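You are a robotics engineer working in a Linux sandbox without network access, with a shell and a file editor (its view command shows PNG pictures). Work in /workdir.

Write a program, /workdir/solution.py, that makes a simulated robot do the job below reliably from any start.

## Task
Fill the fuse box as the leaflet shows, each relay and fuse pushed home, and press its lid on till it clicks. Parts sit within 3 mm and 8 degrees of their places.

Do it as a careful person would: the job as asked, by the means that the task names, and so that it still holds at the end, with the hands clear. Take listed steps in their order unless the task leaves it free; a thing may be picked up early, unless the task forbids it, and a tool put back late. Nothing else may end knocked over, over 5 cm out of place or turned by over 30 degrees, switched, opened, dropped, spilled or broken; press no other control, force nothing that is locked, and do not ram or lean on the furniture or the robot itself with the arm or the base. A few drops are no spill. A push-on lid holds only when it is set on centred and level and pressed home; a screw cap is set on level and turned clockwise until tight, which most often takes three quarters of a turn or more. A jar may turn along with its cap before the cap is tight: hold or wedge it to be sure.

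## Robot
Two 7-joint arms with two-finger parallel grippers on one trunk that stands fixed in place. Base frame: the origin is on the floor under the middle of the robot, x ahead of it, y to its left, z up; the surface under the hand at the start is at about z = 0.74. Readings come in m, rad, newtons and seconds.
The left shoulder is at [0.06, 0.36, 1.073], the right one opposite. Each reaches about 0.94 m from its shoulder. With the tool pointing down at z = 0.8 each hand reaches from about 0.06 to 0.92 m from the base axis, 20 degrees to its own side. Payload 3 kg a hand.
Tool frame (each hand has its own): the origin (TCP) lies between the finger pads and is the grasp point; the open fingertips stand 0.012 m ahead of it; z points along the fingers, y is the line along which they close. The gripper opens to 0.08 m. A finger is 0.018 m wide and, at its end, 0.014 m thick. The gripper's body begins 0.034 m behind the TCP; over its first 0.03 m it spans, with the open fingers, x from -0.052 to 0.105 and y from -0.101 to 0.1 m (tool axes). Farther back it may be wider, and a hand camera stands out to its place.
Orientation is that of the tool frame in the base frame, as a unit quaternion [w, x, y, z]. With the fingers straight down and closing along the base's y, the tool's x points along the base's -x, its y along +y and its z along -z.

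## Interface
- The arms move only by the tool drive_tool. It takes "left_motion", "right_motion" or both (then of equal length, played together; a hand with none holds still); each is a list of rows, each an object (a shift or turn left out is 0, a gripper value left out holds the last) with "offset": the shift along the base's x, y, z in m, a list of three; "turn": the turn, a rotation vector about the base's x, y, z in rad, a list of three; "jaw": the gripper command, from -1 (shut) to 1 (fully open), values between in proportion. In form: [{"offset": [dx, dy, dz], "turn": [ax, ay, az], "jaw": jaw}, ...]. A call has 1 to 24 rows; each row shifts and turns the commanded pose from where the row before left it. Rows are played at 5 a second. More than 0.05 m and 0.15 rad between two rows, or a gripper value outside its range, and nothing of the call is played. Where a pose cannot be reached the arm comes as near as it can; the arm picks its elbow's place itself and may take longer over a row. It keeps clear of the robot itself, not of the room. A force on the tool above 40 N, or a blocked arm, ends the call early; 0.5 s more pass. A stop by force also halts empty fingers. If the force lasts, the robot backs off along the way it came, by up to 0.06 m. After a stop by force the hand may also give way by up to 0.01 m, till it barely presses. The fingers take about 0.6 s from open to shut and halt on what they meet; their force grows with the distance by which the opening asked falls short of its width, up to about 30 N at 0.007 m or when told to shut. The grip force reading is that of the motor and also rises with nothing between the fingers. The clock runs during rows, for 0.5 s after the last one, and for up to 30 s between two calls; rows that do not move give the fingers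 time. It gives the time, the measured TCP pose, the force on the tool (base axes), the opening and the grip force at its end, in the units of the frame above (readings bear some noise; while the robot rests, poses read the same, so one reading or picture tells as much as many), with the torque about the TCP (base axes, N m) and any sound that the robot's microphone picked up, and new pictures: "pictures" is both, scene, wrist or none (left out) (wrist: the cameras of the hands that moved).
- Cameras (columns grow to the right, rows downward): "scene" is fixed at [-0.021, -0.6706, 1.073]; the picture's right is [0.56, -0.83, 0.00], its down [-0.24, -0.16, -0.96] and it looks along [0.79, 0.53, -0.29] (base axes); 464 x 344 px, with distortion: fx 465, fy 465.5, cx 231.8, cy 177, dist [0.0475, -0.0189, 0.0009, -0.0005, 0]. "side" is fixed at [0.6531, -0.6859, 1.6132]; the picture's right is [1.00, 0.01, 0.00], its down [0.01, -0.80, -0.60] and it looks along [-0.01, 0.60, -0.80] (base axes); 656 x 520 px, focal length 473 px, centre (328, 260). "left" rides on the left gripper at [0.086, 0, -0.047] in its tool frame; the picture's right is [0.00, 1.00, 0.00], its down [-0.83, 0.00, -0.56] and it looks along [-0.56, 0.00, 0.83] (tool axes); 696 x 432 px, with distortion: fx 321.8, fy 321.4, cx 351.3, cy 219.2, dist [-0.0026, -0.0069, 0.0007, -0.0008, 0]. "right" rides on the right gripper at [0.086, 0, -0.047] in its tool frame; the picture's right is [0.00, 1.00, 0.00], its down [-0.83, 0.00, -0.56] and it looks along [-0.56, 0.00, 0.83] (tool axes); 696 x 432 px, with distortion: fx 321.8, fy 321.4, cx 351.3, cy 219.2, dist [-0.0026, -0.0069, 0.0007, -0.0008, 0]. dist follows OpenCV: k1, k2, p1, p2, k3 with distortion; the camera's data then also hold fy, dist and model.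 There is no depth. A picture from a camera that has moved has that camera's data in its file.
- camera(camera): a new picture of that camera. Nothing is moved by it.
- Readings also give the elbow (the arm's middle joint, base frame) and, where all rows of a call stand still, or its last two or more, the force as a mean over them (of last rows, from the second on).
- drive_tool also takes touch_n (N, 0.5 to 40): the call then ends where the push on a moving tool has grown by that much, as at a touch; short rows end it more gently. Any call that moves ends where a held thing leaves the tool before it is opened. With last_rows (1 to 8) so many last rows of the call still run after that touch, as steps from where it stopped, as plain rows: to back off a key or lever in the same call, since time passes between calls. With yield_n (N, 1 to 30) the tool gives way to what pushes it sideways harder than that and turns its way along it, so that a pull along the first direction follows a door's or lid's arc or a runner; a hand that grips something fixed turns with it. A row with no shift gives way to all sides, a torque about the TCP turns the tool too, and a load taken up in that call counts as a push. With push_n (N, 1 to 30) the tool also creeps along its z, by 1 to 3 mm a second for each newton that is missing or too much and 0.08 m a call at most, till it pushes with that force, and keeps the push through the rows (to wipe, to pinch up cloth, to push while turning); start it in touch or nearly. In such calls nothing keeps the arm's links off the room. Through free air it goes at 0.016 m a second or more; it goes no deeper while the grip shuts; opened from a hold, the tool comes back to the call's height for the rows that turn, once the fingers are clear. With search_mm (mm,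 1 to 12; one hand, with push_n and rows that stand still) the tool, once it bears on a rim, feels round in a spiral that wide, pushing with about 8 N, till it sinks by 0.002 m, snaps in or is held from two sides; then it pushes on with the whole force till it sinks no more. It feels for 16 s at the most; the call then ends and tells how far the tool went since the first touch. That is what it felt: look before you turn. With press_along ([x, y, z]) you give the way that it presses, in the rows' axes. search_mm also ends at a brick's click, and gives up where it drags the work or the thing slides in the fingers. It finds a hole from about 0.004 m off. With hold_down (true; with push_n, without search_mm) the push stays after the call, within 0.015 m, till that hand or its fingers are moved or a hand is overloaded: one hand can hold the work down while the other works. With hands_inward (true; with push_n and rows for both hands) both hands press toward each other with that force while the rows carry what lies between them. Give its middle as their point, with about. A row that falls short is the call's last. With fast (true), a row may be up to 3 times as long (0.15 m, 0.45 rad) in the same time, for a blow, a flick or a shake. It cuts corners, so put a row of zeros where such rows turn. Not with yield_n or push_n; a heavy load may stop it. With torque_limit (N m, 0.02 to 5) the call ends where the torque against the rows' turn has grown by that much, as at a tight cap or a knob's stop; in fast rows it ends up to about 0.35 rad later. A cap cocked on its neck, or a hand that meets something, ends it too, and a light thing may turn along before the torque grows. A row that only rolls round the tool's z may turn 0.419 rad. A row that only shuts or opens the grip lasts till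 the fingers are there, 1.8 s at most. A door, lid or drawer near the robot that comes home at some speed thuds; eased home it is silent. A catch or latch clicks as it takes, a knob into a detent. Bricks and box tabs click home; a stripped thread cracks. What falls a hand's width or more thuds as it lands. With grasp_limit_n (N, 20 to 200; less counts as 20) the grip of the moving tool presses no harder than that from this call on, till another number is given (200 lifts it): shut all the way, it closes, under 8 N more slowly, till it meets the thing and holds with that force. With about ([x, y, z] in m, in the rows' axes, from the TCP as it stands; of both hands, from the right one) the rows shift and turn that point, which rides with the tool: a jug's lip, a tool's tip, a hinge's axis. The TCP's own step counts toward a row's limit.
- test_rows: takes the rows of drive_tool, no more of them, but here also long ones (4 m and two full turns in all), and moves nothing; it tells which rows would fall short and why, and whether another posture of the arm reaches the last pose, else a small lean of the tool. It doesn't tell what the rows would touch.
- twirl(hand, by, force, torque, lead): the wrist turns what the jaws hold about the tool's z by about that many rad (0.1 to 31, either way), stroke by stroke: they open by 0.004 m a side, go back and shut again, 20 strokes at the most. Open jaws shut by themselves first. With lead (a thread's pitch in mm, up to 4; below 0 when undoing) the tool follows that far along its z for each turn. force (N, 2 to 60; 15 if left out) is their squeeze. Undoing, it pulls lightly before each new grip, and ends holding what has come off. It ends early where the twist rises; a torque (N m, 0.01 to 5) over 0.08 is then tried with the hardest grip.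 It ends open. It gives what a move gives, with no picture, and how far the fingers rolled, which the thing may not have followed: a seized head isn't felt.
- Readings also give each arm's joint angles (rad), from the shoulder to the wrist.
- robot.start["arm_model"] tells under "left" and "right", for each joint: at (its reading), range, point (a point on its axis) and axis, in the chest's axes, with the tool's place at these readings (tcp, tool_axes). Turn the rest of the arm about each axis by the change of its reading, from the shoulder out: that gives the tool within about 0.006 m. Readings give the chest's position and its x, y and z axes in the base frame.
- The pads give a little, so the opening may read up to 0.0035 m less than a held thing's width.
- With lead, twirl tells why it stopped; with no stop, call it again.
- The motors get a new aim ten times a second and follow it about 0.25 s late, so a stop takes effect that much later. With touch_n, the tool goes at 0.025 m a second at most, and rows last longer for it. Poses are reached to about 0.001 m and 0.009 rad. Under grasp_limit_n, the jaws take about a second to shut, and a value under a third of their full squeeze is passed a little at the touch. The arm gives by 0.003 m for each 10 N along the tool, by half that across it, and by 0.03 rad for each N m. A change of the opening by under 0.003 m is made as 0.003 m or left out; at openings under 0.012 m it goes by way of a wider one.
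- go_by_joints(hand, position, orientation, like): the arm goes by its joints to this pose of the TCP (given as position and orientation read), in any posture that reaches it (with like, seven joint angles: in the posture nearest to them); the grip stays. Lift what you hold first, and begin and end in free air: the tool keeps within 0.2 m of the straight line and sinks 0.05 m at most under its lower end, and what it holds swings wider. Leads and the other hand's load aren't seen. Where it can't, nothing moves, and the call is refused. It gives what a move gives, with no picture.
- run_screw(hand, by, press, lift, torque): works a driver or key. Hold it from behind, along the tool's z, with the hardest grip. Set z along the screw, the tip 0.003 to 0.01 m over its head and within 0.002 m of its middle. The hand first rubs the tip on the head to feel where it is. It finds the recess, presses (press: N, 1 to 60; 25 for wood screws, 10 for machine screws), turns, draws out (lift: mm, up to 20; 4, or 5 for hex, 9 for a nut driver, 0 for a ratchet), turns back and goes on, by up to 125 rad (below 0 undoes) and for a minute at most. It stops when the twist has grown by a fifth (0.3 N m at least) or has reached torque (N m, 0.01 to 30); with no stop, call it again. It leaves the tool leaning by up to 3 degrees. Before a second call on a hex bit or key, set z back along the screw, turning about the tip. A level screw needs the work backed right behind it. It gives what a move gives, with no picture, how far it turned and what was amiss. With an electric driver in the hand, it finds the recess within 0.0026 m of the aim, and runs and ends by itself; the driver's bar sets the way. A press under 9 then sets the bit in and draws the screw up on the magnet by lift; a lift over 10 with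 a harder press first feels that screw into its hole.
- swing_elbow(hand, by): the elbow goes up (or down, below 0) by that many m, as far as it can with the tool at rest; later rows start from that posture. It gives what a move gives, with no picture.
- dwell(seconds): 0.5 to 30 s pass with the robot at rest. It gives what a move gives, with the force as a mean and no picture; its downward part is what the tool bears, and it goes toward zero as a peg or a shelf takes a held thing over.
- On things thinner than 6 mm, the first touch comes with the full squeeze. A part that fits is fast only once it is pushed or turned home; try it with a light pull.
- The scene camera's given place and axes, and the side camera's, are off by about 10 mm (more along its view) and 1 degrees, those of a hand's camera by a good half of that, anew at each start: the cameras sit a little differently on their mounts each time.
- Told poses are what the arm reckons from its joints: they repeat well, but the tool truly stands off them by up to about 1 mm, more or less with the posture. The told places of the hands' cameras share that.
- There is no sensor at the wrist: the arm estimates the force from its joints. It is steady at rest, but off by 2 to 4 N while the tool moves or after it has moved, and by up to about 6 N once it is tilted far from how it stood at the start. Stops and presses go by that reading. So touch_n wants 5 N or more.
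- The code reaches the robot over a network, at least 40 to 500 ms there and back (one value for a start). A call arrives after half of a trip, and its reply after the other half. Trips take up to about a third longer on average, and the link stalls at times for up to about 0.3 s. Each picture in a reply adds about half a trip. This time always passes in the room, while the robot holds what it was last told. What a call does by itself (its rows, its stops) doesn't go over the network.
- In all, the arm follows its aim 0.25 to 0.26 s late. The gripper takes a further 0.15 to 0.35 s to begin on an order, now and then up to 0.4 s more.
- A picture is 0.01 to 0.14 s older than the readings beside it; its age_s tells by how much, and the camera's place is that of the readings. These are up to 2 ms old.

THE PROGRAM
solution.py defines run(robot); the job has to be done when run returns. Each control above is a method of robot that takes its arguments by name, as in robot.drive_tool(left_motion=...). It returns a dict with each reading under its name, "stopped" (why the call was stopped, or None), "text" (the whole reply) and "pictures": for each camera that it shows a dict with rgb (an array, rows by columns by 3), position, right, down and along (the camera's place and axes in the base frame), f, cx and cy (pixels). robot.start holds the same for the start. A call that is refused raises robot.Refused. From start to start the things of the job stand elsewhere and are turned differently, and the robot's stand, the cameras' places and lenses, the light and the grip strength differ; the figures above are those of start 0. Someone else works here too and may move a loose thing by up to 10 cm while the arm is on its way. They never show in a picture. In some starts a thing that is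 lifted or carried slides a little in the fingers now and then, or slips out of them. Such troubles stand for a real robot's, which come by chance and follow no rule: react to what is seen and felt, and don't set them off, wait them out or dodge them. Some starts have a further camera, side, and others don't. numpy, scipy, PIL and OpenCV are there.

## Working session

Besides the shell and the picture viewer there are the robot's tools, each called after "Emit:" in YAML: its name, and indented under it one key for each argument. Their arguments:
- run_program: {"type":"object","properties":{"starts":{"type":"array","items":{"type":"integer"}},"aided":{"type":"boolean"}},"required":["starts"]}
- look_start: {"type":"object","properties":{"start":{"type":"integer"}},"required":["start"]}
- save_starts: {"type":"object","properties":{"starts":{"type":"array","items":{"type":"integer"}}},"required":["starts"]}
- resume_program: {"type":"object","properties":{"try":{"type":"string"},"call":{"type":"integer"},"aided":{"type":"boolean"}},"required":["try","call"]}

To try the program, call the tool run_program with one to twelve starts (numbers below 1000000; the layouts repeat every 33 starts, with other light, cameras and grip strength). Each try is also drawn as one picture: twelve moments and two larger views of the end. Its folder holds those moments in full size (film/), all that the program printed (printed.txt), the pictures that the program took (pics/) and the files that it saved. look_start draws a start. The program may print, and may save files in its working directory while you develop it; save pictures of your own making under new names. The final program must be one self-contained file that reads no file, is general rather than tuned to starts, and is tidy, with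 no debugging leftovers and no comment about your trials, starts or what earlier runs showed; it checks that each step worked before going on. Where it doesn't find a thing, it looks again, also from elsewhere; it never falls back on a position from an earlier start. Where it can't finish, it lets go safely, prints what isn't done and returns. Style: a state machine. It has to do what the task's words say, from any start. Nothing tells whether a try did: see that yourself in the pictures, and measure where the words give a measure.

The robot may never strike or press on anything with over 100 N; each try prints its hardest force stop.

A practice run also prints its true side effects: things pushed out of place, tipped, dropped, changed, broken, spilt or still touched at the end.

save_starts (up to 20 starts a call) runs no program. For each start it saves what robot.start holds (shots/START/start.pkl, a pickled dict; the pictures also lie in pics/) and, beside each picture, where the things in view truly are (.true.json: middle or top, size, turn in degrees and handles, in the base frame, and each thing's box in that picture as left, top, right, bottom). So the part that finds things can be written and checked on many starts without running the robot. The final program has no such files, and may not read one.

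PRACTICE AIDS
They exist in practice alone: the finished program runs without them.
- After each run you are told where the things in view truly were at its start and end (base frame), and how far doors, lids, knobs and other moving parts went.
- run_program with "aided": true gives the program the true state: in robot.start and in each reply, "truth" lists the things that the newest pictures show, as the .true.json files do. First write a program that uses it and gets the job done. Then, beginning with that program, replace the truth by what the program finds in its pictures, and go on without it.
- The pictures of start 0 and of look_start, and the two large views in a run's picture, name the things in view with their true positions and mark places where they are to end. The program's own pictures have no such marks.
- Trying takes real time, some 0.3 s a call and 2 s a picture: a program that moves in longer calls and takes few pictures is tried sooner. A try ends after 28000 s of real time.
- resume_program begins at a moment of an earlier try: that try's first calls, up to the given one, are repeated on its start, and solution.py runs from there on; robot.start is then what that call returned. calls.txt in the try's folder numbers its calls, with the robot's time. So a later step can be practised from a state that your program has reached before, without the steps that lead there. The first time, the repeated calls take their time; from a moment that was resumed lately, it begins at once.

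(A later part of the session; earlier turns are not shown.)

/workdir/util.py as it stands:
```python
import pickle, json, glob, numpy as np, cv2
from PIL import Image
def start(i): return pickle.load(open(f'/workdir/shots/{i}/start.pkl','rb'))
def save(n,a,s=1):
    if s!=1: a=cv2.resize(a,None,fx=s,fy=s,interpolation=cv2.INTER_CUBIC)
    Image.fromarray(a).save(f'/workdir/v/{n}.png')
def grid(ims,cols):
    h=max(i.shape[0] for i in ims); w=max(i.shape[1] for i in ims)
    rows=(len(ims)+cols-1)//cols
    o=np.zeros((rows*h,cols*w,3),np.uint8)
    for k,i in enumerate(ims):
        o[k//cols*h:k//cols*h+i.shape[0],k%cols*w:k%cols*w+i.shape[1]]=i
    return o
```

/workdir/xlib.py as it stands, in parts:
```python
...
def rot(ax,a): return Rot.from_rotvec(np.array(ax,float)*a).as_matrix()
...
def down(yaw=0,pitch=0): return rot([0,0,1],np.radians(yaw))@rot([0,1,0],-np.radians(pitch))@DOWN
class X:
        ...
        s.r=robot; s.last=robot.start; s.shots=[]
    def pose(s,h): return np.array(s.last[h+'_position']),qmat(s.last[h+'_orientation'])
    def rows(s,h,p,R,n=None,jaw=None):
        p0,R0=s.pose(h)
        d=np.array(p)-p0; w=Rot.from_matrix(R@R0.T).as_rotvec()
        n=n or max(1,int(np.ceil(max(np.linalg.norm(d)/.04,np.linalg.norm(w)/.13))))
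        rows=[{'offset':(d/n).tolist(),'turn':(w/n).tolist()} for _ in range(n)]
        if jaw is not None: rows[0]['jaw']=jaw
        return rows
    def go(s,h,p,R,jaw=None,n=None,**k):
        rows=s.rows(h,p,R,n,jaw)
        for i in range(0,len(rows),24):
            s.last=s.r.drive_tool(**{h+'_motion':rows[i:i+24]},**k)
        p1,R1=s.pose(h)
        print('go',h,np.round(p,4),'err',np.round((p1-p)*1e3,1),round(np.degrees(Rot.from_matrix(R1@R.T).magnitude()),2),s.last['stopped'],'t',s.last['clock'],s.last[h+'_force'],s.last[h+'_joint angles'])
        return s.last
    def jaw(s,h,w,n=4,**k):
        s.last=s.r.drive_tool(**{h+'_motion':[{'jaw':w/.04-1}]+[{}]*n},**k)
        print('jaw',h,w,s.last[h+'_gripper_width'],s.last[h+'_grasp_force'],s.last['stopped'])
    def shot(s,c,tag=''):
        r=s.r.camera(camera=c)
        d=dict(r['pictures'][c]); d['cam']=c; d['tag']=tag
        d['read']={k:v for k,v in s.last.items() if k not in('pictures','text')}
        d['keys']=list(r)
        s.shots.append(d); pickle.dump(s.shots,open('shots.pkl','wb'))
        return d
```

View /workdir/v/a.png

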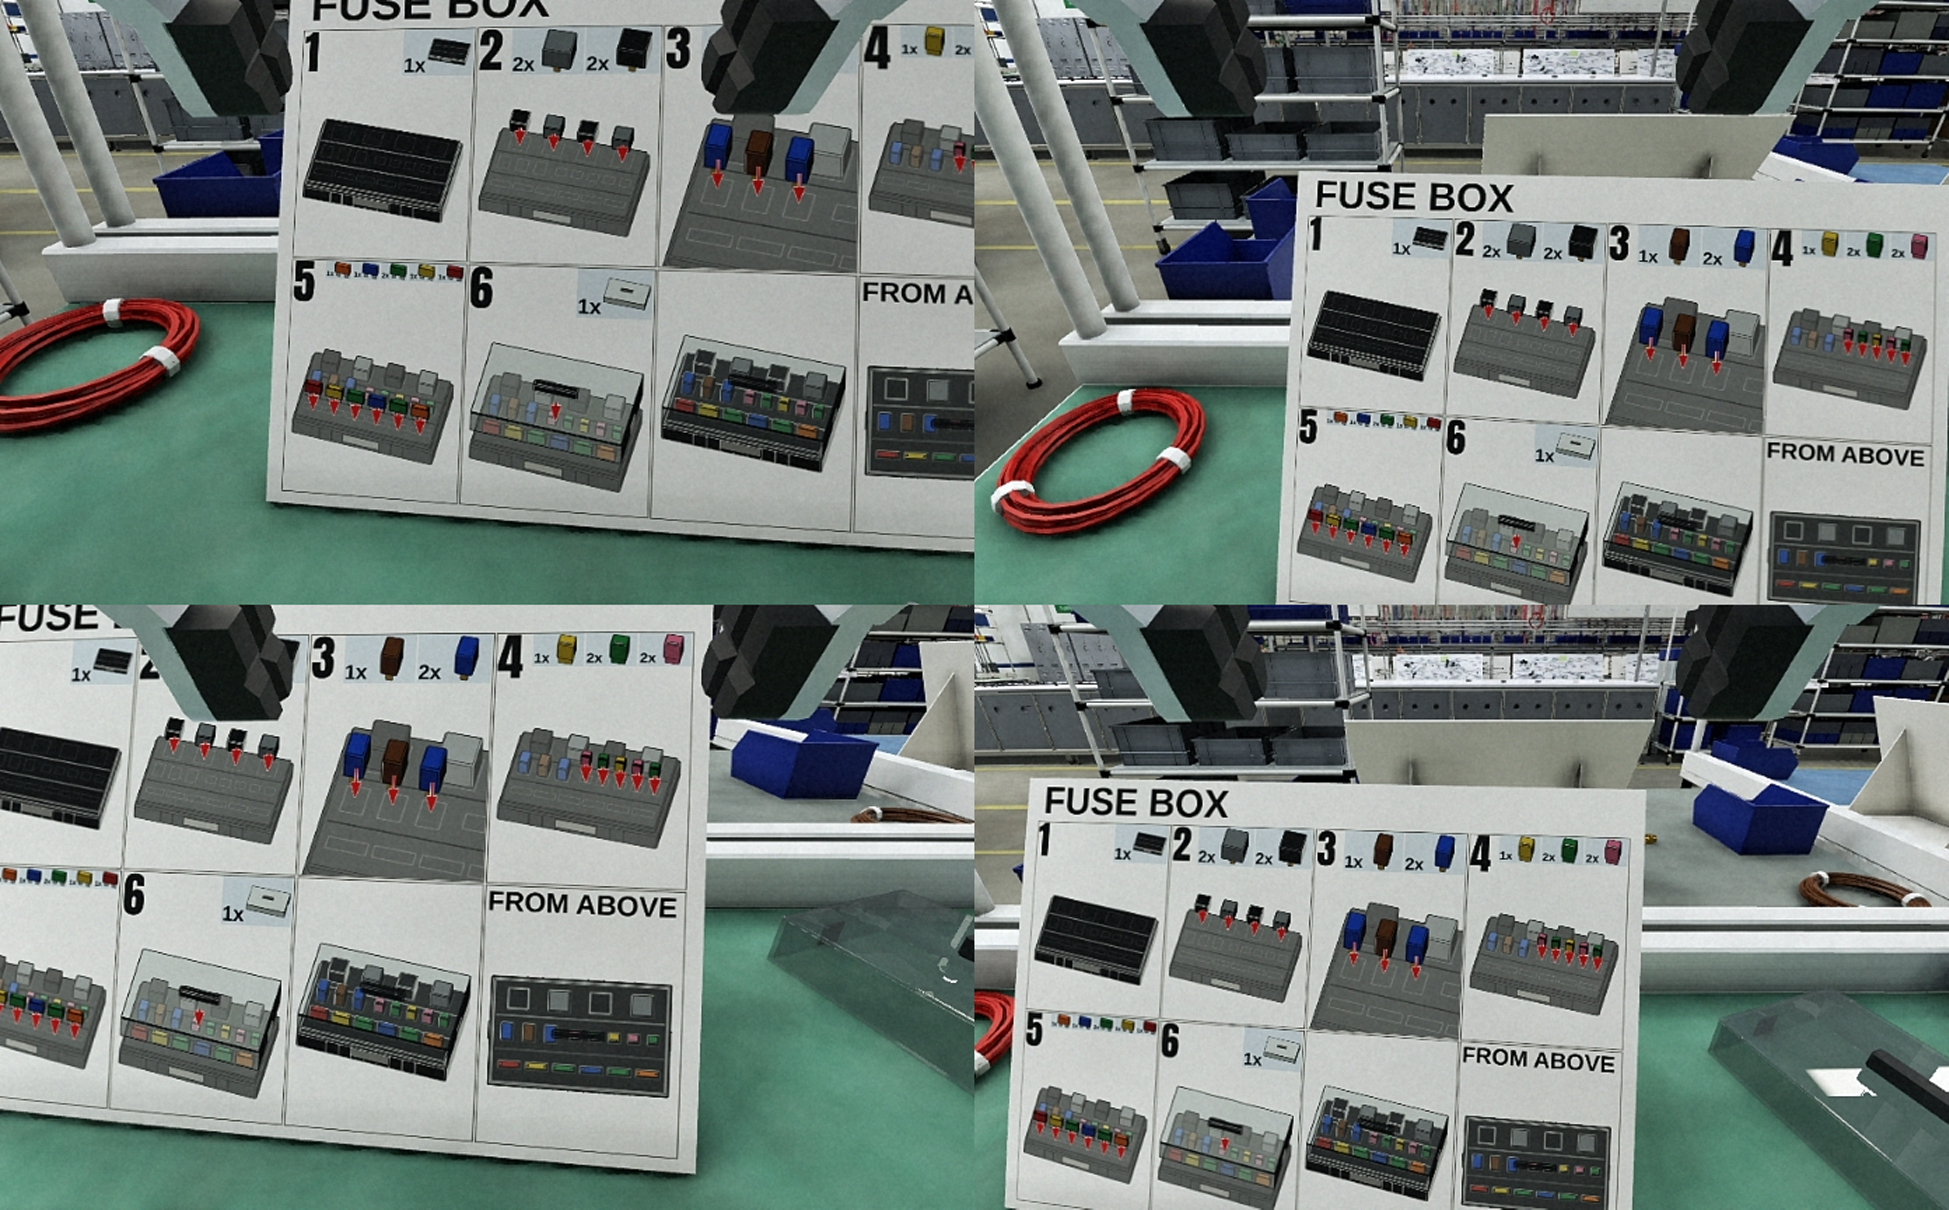

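View /workdir/v/b.png

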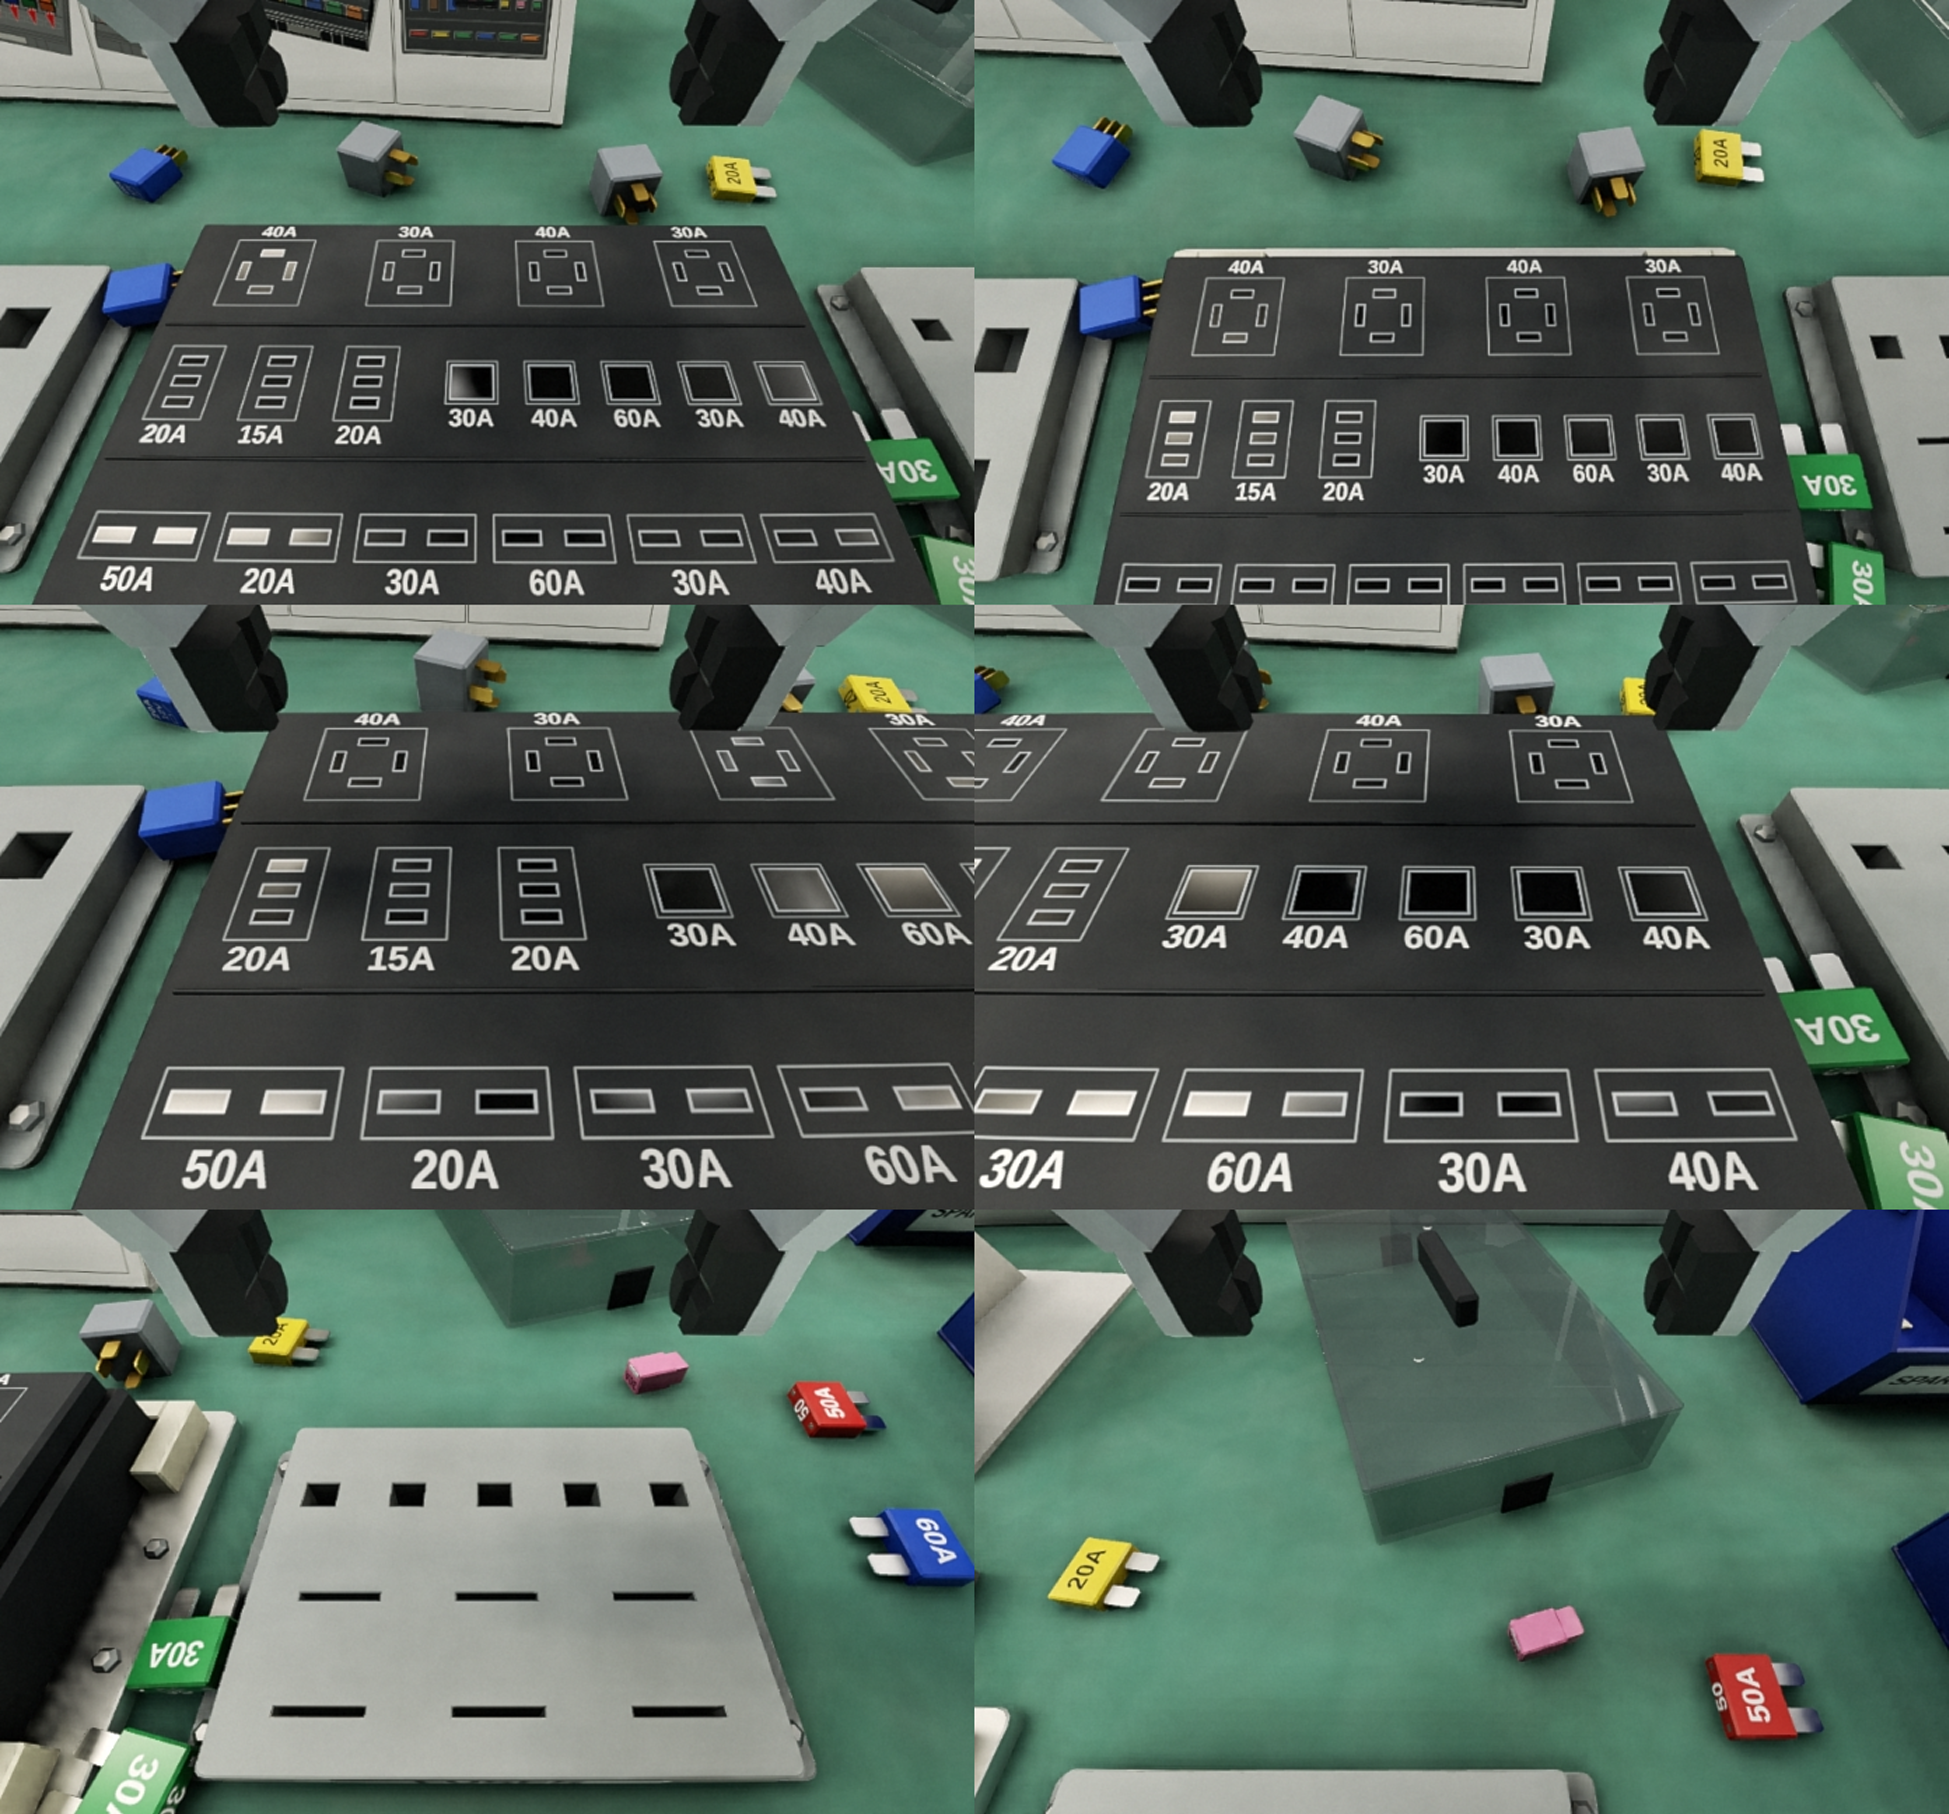

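```bash
cd /workdir; cat xlib.py > solution.py; cat >> solution.py <<'E'
def run(robot):
    x=X(robot)
    rx=lambda a:rot([1,0,0],np.radians(a))
    x.go('left',[0.5,0.2,1.0],down())
    x.go('right',[0.5,-0.25,1.0],down())
    # left hand: closing along x, camera on left
    x.go('left',[0.5,0.05,1.0],down(-90))
    x.go('right',[0.5,-0.1,1.02],rx(56)@down(90)); x.shot('right','back')
    x.go('right',[0.5,-0.25,1.02],rx(56)@down(90))
    x.go('left',[0.5,0.05,1.0],down(0))
    x.go('right',[0.5,-0.1,1.02],rx(56)@down(90)); x.shot('right','side')
    x.jaw('left',0.012)
    x.go('right',[0.5,-0.06,1.02],rx(56)@down(90)); x.shot('right','side')
    x.go('right',[0.5,-0.2,1.02],rx(45)@down(90))
    H=np.array([0.5,0,0.95])
    RA=rx(-45)@down(-90); RB=rx(45)@down(90)
    x.go('left',H,RA)
    x.jaw('right',0.022)
    u=-RB[:,2]
    for d in (0.08,0.04,0.03,0.024,0.022):
        print(robot.test_rows(right_motion=x.rows('right',H+u*d,RB,1))['text'])
        x.go('right',H+u*d,RB)
    x.shot('right','same');x.shot('left','same');x.shot('side','same');x.shot('scene','same')
    x.go('right',H+u*0.12,RB)
    RB=rx(45)@down(0)
    x.go('right',H+u*0.12,RB)
    for d in (0.08,0.04,0.03,0.024,0.022):
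        print(robot.test_rows(right_motion=x.rows('right',H+u*d,RB,1))['text'])
        x.go('right',H+u*d,RB,touch_n=8)
    x.shot('right','perp');x.shot('left','perp');x.shot('side','perp');x.shot('scene','perp')
    x.jaw('left',0.04)
    for d in (0.018,0.014,0.01,0.005,0):
        print(robot.test_rows(right_motion=x.rows('right',H+u*d,RB,1))['text'])
E
```

```text
(no output)
```

Emit:
run_program:
  starts: [0]

```text
start 0: the program ran to its end; ended at 63 s after 51 calls; force stops 0; side effects: none; picture: runs/004_start0/film.png
truly, at the start (base frame, m): square relay middle [0.673, 0.345, 0.754], turned -75.0 degrees; square relay middle [0.764, -0.128, 0.754], turned -171.0 degrees; square relay middle [0.738, 0.312, 0.754], turned 67.0 degrees; square relay middle [0.785, 0.008, 0.754], turned -113.0 degrees; narrow relay middle [0.786, 0.143, 0.748], turned -112.0 degrees; narrow relay middle [0.492, -0.003, 0.748], turned 152.0 degrees; narrow relay middle [0.696, 0.102, 0.752], turned -165.0 degrees; cartridge fuse middle [0.438, -0.225, 0.746], turned -131.0 degrees; cartridge fuse middle [0.503, -0.127, 0.746], turned 102.0 degrees; cartridge fuse middle [0.507, -0.22, 0.746], turned 65.0 degrees; cartridge fuse middle [0.755, -0.386, 0.746], turned -73.0 degrees; cartridge fuse middle [0.547, -0.311, 0.746], turned -68.0 degrees; maxi fuse middle [0.731, -0.467, 0.744], turned -91.0 degrees; maxi fuse middle [0.781, -0.201, 0.744], turned -99.0 degrees; maxi fuse middle [0.624, -0.206, 0.747], turned 90.0 degrees; maxi fuse middle [0.658, -0.46, 0.744], turned 88.0 degrees
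truly, at the end (base frame, m): square relay middle [0.673, 0.345, 0.754], turned -75.0 degrees; square relay middle [0.764, -0.128, 0.754], turned -171.0 degrees; square relay middle [0.738, 0.312, 0.754], turned 67.0 degrees; square relay middle [0.785, 0.008, 0.754], turned -113.0 degrees; narrow relay middle [0.786, 0.143, 0.748], turned -112.0 degrees; narrow relay middle [0.492, -0.003, 0.748], turned 152.0 degrees; narrow relay middle [0.696, 0.102, 0.752], turned -165.0 degrees; cartridge fuse middle [0.438, -0.225, 0.746], turned -131.0 degrees; cartridge fuse middle [0.503, -0.127, 0.746], turned 102.0 degrees; cartridge fuse middle [0.507, -0.22, 0.746], turned 65.0 degrees; cartridge fuse middle [0.755, -0.386, 0.746], turned -73.0 degrees; cartridge fuse middle [0.547, -0.311, 0.746], turned -68.0 degrees; maxi fuse middle [0.731, -0.467, 0.744], turned -91.0 degrees; maxi fuse middle [0.781, -0.201, 0.744], turned -99.0 degrees; maxi fuse middle [0.624, -0.206, 0.747], turned 90.0 degrees; maxi fuse middle [0.658, -0.46, 0.744], turned 88.0 degrees
0.012 0.0122 0.1 None
go right [ 0.5  -0.06  1.02] err [ 0.2 -0.1  0.7] 0.08 None t 21.9 [0.0, 1.7, 0.9] [0.675, -0.04, -0.271, 2.402, 1.354, 0.885, -2.162]
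go right [ 0.5  -0.2   1.02] err [ 0.6  0.9 -0.2] 0.24 None t 24.1 [-1.2, 2.1, 2.8] [0.571, -0.183, -0.436, 2.492, 0.929, 0.939, -2.049]
go left [0.5  0.   0.95] err [-0.4 -1.4 -0.5] 0.42 None t 27.8 [0.8, 0.2, 0.4] [0.344, 0.164, 0.26, 2.302, 1.314, 0.611, -2.087]
jaw right 0.022 0.0217 0.0 None
every row is in reach
go right [ 0.5    -0.0566  1.0066] err [-0.1 -0.2 -0.2] 0.33 None t 32.6 [-1.1, 1.7, 1.9] [0.726, -0.033, -0.253, 2.389, 1.152, 0.744, -1.976]
every row is in reach
go right [ 0.5    -0.0283  0.9783] err [-0.6 -0.5 -0.7] 0.58 None t 34.3 [-2.1, 1.9, 1.3] [0.749, 0.065, -0.222, 2.347, 1.262, 0.717, -2.049]
every row is in reach
go right [ 0.5    -0.0212  0.9712] err [0.4 0.7 1.1] 0.35 None t 35.8 [-1.0, 1.3, 2.1] [0.757, 0.086, -0.209, 2.335, 1.283, 0.693, -2.051]
every row is in reach
go right [ 0.5   -0.017  0.967] err [ 0.1  0.2 -0.3] 0.47 None t 37.2 [0.5, 0.7, 3.0] [0.757, 0.103, -0.206, 2.328, 1.295, 0.7, -2.054]
every row is in reach
go right [ 0.5    -0.0156  0.9656] err [0.2 0.1 0.3] 0.35 None t 38.7 [-0.3, 1.7, 2.3] [0.759, 0.105, -0.202, 2.328, 1.304, 0.686, -2.066]
go right [ 0.5    -0.0849  1.0349] err [ 0.  -0.3 -0.5] 0.44 None t 42.5 [-0.6, 2.5, 1.7] [0.674, -0.119, -0.269, 2.414, 1.058, 0.806, -1.918]
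go right [ 0.5    -0.0849  1.0349] err [ 0.1 -0.6 -0.4] 0.12 None t 46.0 [-1.0, 3.0, 2.9] [0.607, -0.117, -0.206, 2.412, 1.059, 0.813, -0.354]
every row is in reach
go right [ 0.5    -0.0566  1.0066] err [-0.1  0.2 -0.3] 0.24 None t 48.9 [-1.9, 3.1, 1.7] [0.641, -0.03, -0.171, 2.386, 1.155, 0.756, -0.412]
every row is in reach
go right [ 0.5    -0.0283  0.9783] err [-0.5  0.2  0.4] 0.18 None t 51.8 [0.1, 0.8, 2.4] [0.668, 0.059, -0.134, 2.351, 1.257, 0.698, -0.464]
every row is in reach
go right [ 0.5    -0.0212  0.9712] err [ 0.2 -0.4 -0.8] 0.18 None t 53.5 [0.1, 2.5, 3.3] [0.674, 0.087, -0.126, 2.339, 1.283, 0.688, -0.483]
every row is in reach
go right [ 0.5   -0.017  0.967] err [0.1 0.6 0.7] 0.47 None t 55.0 [0.1, 0.2, 1.8] [0.674, 0.101, -0.122, 2.328, 1.293, 0.696, -0.492]
every row is in reach
go right [ 0.5    -0.0156  0.9656] err [-0.2 -0.6 -0.3] 0.24 None t 56.5 [-0.3, 1.5, 3.4] [0.677, 0.105, -0.12, 2.328, 1.293, 0.686, -0.494]
jaw left 0.04 0.0403 0.0 None
every row is in reach
every row is in reach
every row is in reach
every row is in reach
every row is in reach
```

```bash
cd /workdir; R=$(ls -d runs/* | tail -1); cat $R/printed.txt | cut -c1-220; python3 -c "
from util import *
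S=pickle.load(open('$R/shots.pkl','rb'))
save('a',grid([s['rgb'][::-1,::-1] for s in S[:3]+S[3:5]+S[7:9]],2),1.3)
save('b',grid([s['rgb'] for s in S[5:7]+S[9:11]],2),1.3)
"
```

```text
go left [0.5 0.2 1. ] err [ 0.   0.3 -0.1] 0.26 None t 1.3 [1.8, -0.3, 0.7] [0.316, -0.143, 0.031, 2.433, 0.007, 0.852, 0.339]
go right [ 0.5  -0.25  1.  ] err [0.1 0.4 0. ] 0.16 None t 2.6 [-0.7, -0.9, 3.3] [0.168, -0.185, 0.077, 2.478, 0.021, 0.848, 0.232]
go left [0.5  0.05 1.  ] err [ 0.  -0.8 -0.3] 0.3 None t 6.1 [0.5, -0.1, -0.4] [0.473, 0.059, 0.143, 2.19, -0.014, 0.897, -0.944]
go right [ 0.5  -0.1   1.02] err [ 0.2 -0.5 -0.3] 0.21 None t 9.8 [-1.0, 1.0, 2.1] [0.67, -0.079, -0.358, 2.442, 1.29, 0.937, -2.187]
go right [ 0.5  -0.25  1.02] err [-0.1  0.3  0.4] 0.16 None t 12.1 [-1.1, 4.3, 1.0] [0.466, -0.141, -0.531, 2.48, 1.031, 1.155, -2.257]
go left [0.5  0.05 1.  ] err [ 0.  -0.4 -0.3] 0.0 None t 15.6 [1.2, -0.4, 1.1] [0.501, 0.056, 0.113, 2.194, -0.009, 0.892, 0.621]
go right [ 0.5  -0.1   1.02] err [-0.1 -0.6 -0.4] 0.14 None t 17.3 [-1.7, 1.2, 0.8] [0.634, -0.08, -0.321, 2.443, 1.292, 0.935, -2.183]
jaw left 0.012 0.0122 0.1 None
go right [ 0.5  -0.06  1.02] err [ 0.2 -0.1  0.7] 0.08 None t 21.9 [0.0, 1.7, 0.9] [0.675, -0.04, -0.271, 2.402, 1.354, 0.885, -2.162]
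go right [ 0.5  -0.2   1.02] err [ 0.6  0.9 -0.2] 0.24 None t 24.1 [-1.2, 2.1, 2.8] [0.571, -0.183, -0.436, 2.492, 0.929, 0.939, -2.049]
go left [0.5  0.   0.95] err [-0.4 -1.4 -0.5] 0.42 None t 27.8 [0.8, 0.2, 0.4] [0.344, 0.164, 0.26, 2.302, 1.314, 0.611, -2.087]
jaw right 0.022 0.0217 0.0 None
every row is in reach
go right [ 0.5    -0.0566  1.0066] err [-0.1 -0.2 -0.2] 0.33 None t 32.6 [-1.1, 1.7, 1.9] [0.726, -0.033, -0.253, 2.389, 1.152, 0.744, -1.976]
every row is in reach
go right [ 0.5    -0.0283  0.9783] err [-0.6 -0.5 -0.7] 0.58 None t 34.3 [-2.1, 1.9, 1.3] [0.749, 0.065, -0.222, 2.347, 1.262, 0.717, -2.049]
every row is in reach
go right [ 0.5    -0.0212  0.9712] err [0.4 0.7 1.1] 0.35 None t 35.8 [-1.0, 1.3, 2.1] [0.757, 0.086, -0.209, 2.335, 1.283, 0.693, -2.051]
every row is in reach
go right [ 0.5   -0.017  0.967] err [ 0.1  0.2 -0.3] 0.47 None t 37.2 [0.5, 0.7, 3.0] [0.757, 0.103, -0.206, 2.328, 1.295, 0.7, -2.054]
every row is in reach
go right [ 0.5    -0.0156  0.9656] err [0.2 0.1 0.3] 0.35 None t 38.7 [-0.3, 1.7, 2.3] [0.759, 0.105, -0.202, 2.328, 1.304, 0.686, -2.066]
go right [ 0.5    -0.0849  1.0349] err [ 0.  -0.3 -0.5] 0.44 None t 42.5 [-0.6, 2.5, 1.7] [0.674, -0.119, -0.269, 2.414, 1.058, 0.806, -1.918]
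go right [ 0.5    -0.0849  1.0349] err [ 0.1 -0.6 -0.4] 0.12 None t 46.0 [-1.0, 3.0, 2.9] [0.607, -0.117, -0.206, 2.412, 1.059, 0.813, -0.354]
every row is in reach
go right [ 0.5    -0.0566  1.0066] err [-0.1  0.2 -0.3] 0.24 None t 48.9 [-1.9, 3.1, 1.7] [0.641, -0.03, -0.171, 2.386, 1.155, 0.756, -0.412]
every row is in reach
go right [ 0.5    -0.0283  0.9783] err [-0.5  0.2  0.4] 0.18 None t 51.8 [0.1, 0.8, 2.4] [0.668, 0.059, -0.134, 2.351, 1.257, 0.698, -0.464]
every row is in reach
go right [ 0.5    -0.0212  0.9712] err [ 0.2 -0.4 -0.8] 0.18 None t 53.5 [0.1, 2.5, 3.3] [0.674, 0.087, -0.126, 2.339, 1.283, 0.688, -0.483]
every row is in reach
go right [ 0.5   -0.017  0.967] err [0.1 0.6 0.7] 0.47 None t 55.0 [0.1, 0.2, 1.8] [0.674, 0.101, -0.122, 2.328, 1.293, 0.696, -0.492]
every row is in reach
go right [ 0.5    -0.0156  0.9656] err [-0.2 -0.6 -0.3] 0.24 None t 56.5 [-0.3, 1.5, 3.4] [0.677, 0.105, -0.12, 2.328, 1.293, 0.686, -0.494]
jaw left 0.04 0.0403 0.0 None
every row is in reach
every row is in reach
every row is in reach
every row is in reach
every row is in reach
```

View /workdir/v/a.png

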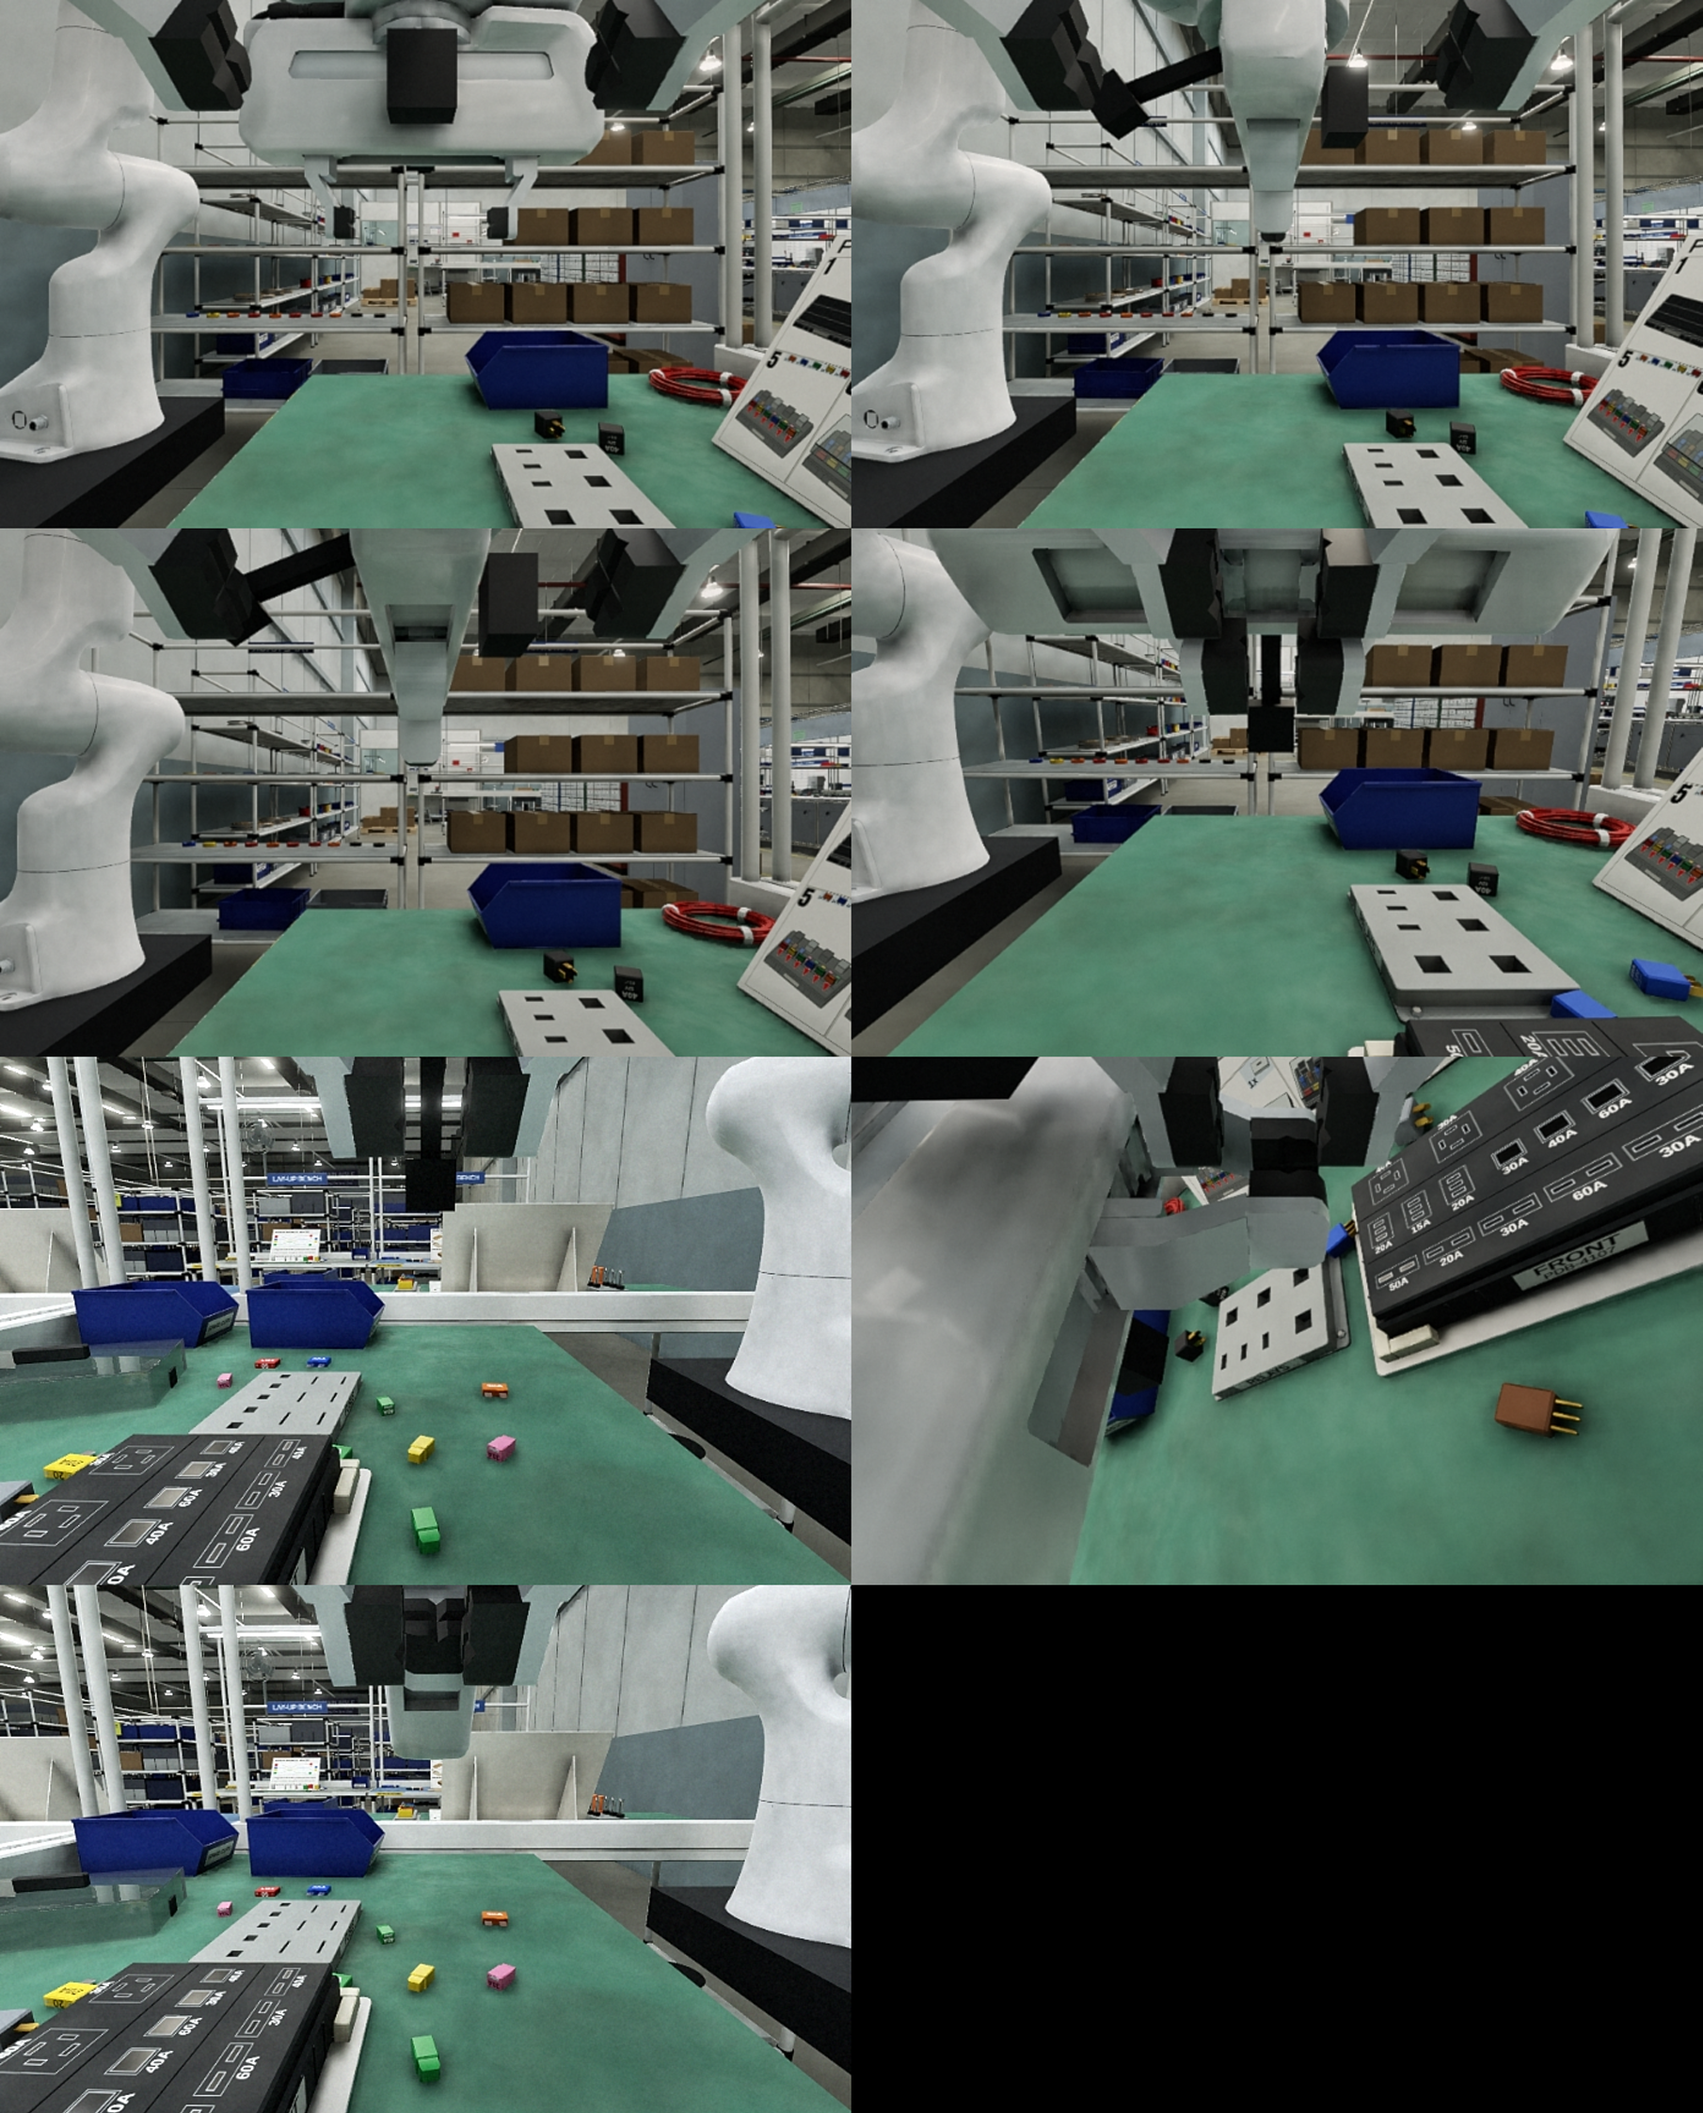

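```bash
cd /workdir; cat >> util.py <<'E'
from scipy.spatial.transform import Rotation as Rot
def qmat(q): return Rot.from_quat([q[1],q[2],q[3],q[0]]).as_matrix()
def proj(s,P):
    R=np.array([s['right'],s['down'],s['along']]); q=(P-s['position'])@R.T
    x,y=q[...,0]/q[...,2],q[...,1]/q[...,2]
    k1,k2,p1,p2,k3=s.get('dist',np.zeros(5)); r=x*x+y*y; g=1+k1*r+k2*r*r+k3*r**3
    return np.stack([s['f']*(x*g+2*p1*x*y+p2*(r+2*x*x))+s['cx'],s.get('fy',s['f'])*(y*g+p1*(r+2*y*y)+2*p2*x*y)+s['cy']],-1)
def rect(s,O,U,V,ur,vr,res,grid_=None):
    u=np.arange(ur[0],ur[1],res); v=np.arange(vr[0],vr[1],res)
    P=np.array(O)+u[None,:,None]*np.array(U)+v[:,None,None]*np.array(V)
    m=proj(s,P).astype(np.float32)
    im=cv2.remap(s['rgb'],m[...,0],m[...,1],cv2.INTER_CUBIC)
    if grid_:
        for a in np.arange(np.ceil(ur[0]/grid_),ur[1]/grid_):
            c=int(round((a*grid_-ur[0])/res)); im[::3,min(c,im.shape[1]-1)]=(255,0,0) if a else (0,255,0); cv2.putText(im,str(int(round(a*grid_*1000))),(c+2,12),0,.4,(255,255,0))
        for a in np.arange(np.ceil(vr[0]/grid_),vr[1]/grid_):
            c=int(round((a*grid_-vr[0])/res)); im[min(c,im.shape[0]-1),::3]=(255,0,0) if a else (0,255,0); cv2.putText(im,str(int(round(a*grid_*1000))),(2,c-2),0,.4,(255,255,0))
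    return im
E
python3 -c "
from util import *
S=pickle.load(open('runs/004_start0/shots.pkl','rb'))
o=[]
for s,k in zip(S[:3],(1,0,0)):
    p=np.array(s['read']['left_position']);R=qmat(s['read']['left_orientation'])
    o.append(rect(s,p,R[:,k],R[:,2],(-.12,.12),(-.13,.03),.00025,.01))
save('a',grid(o,2))
"
```

```text
(no output)
```

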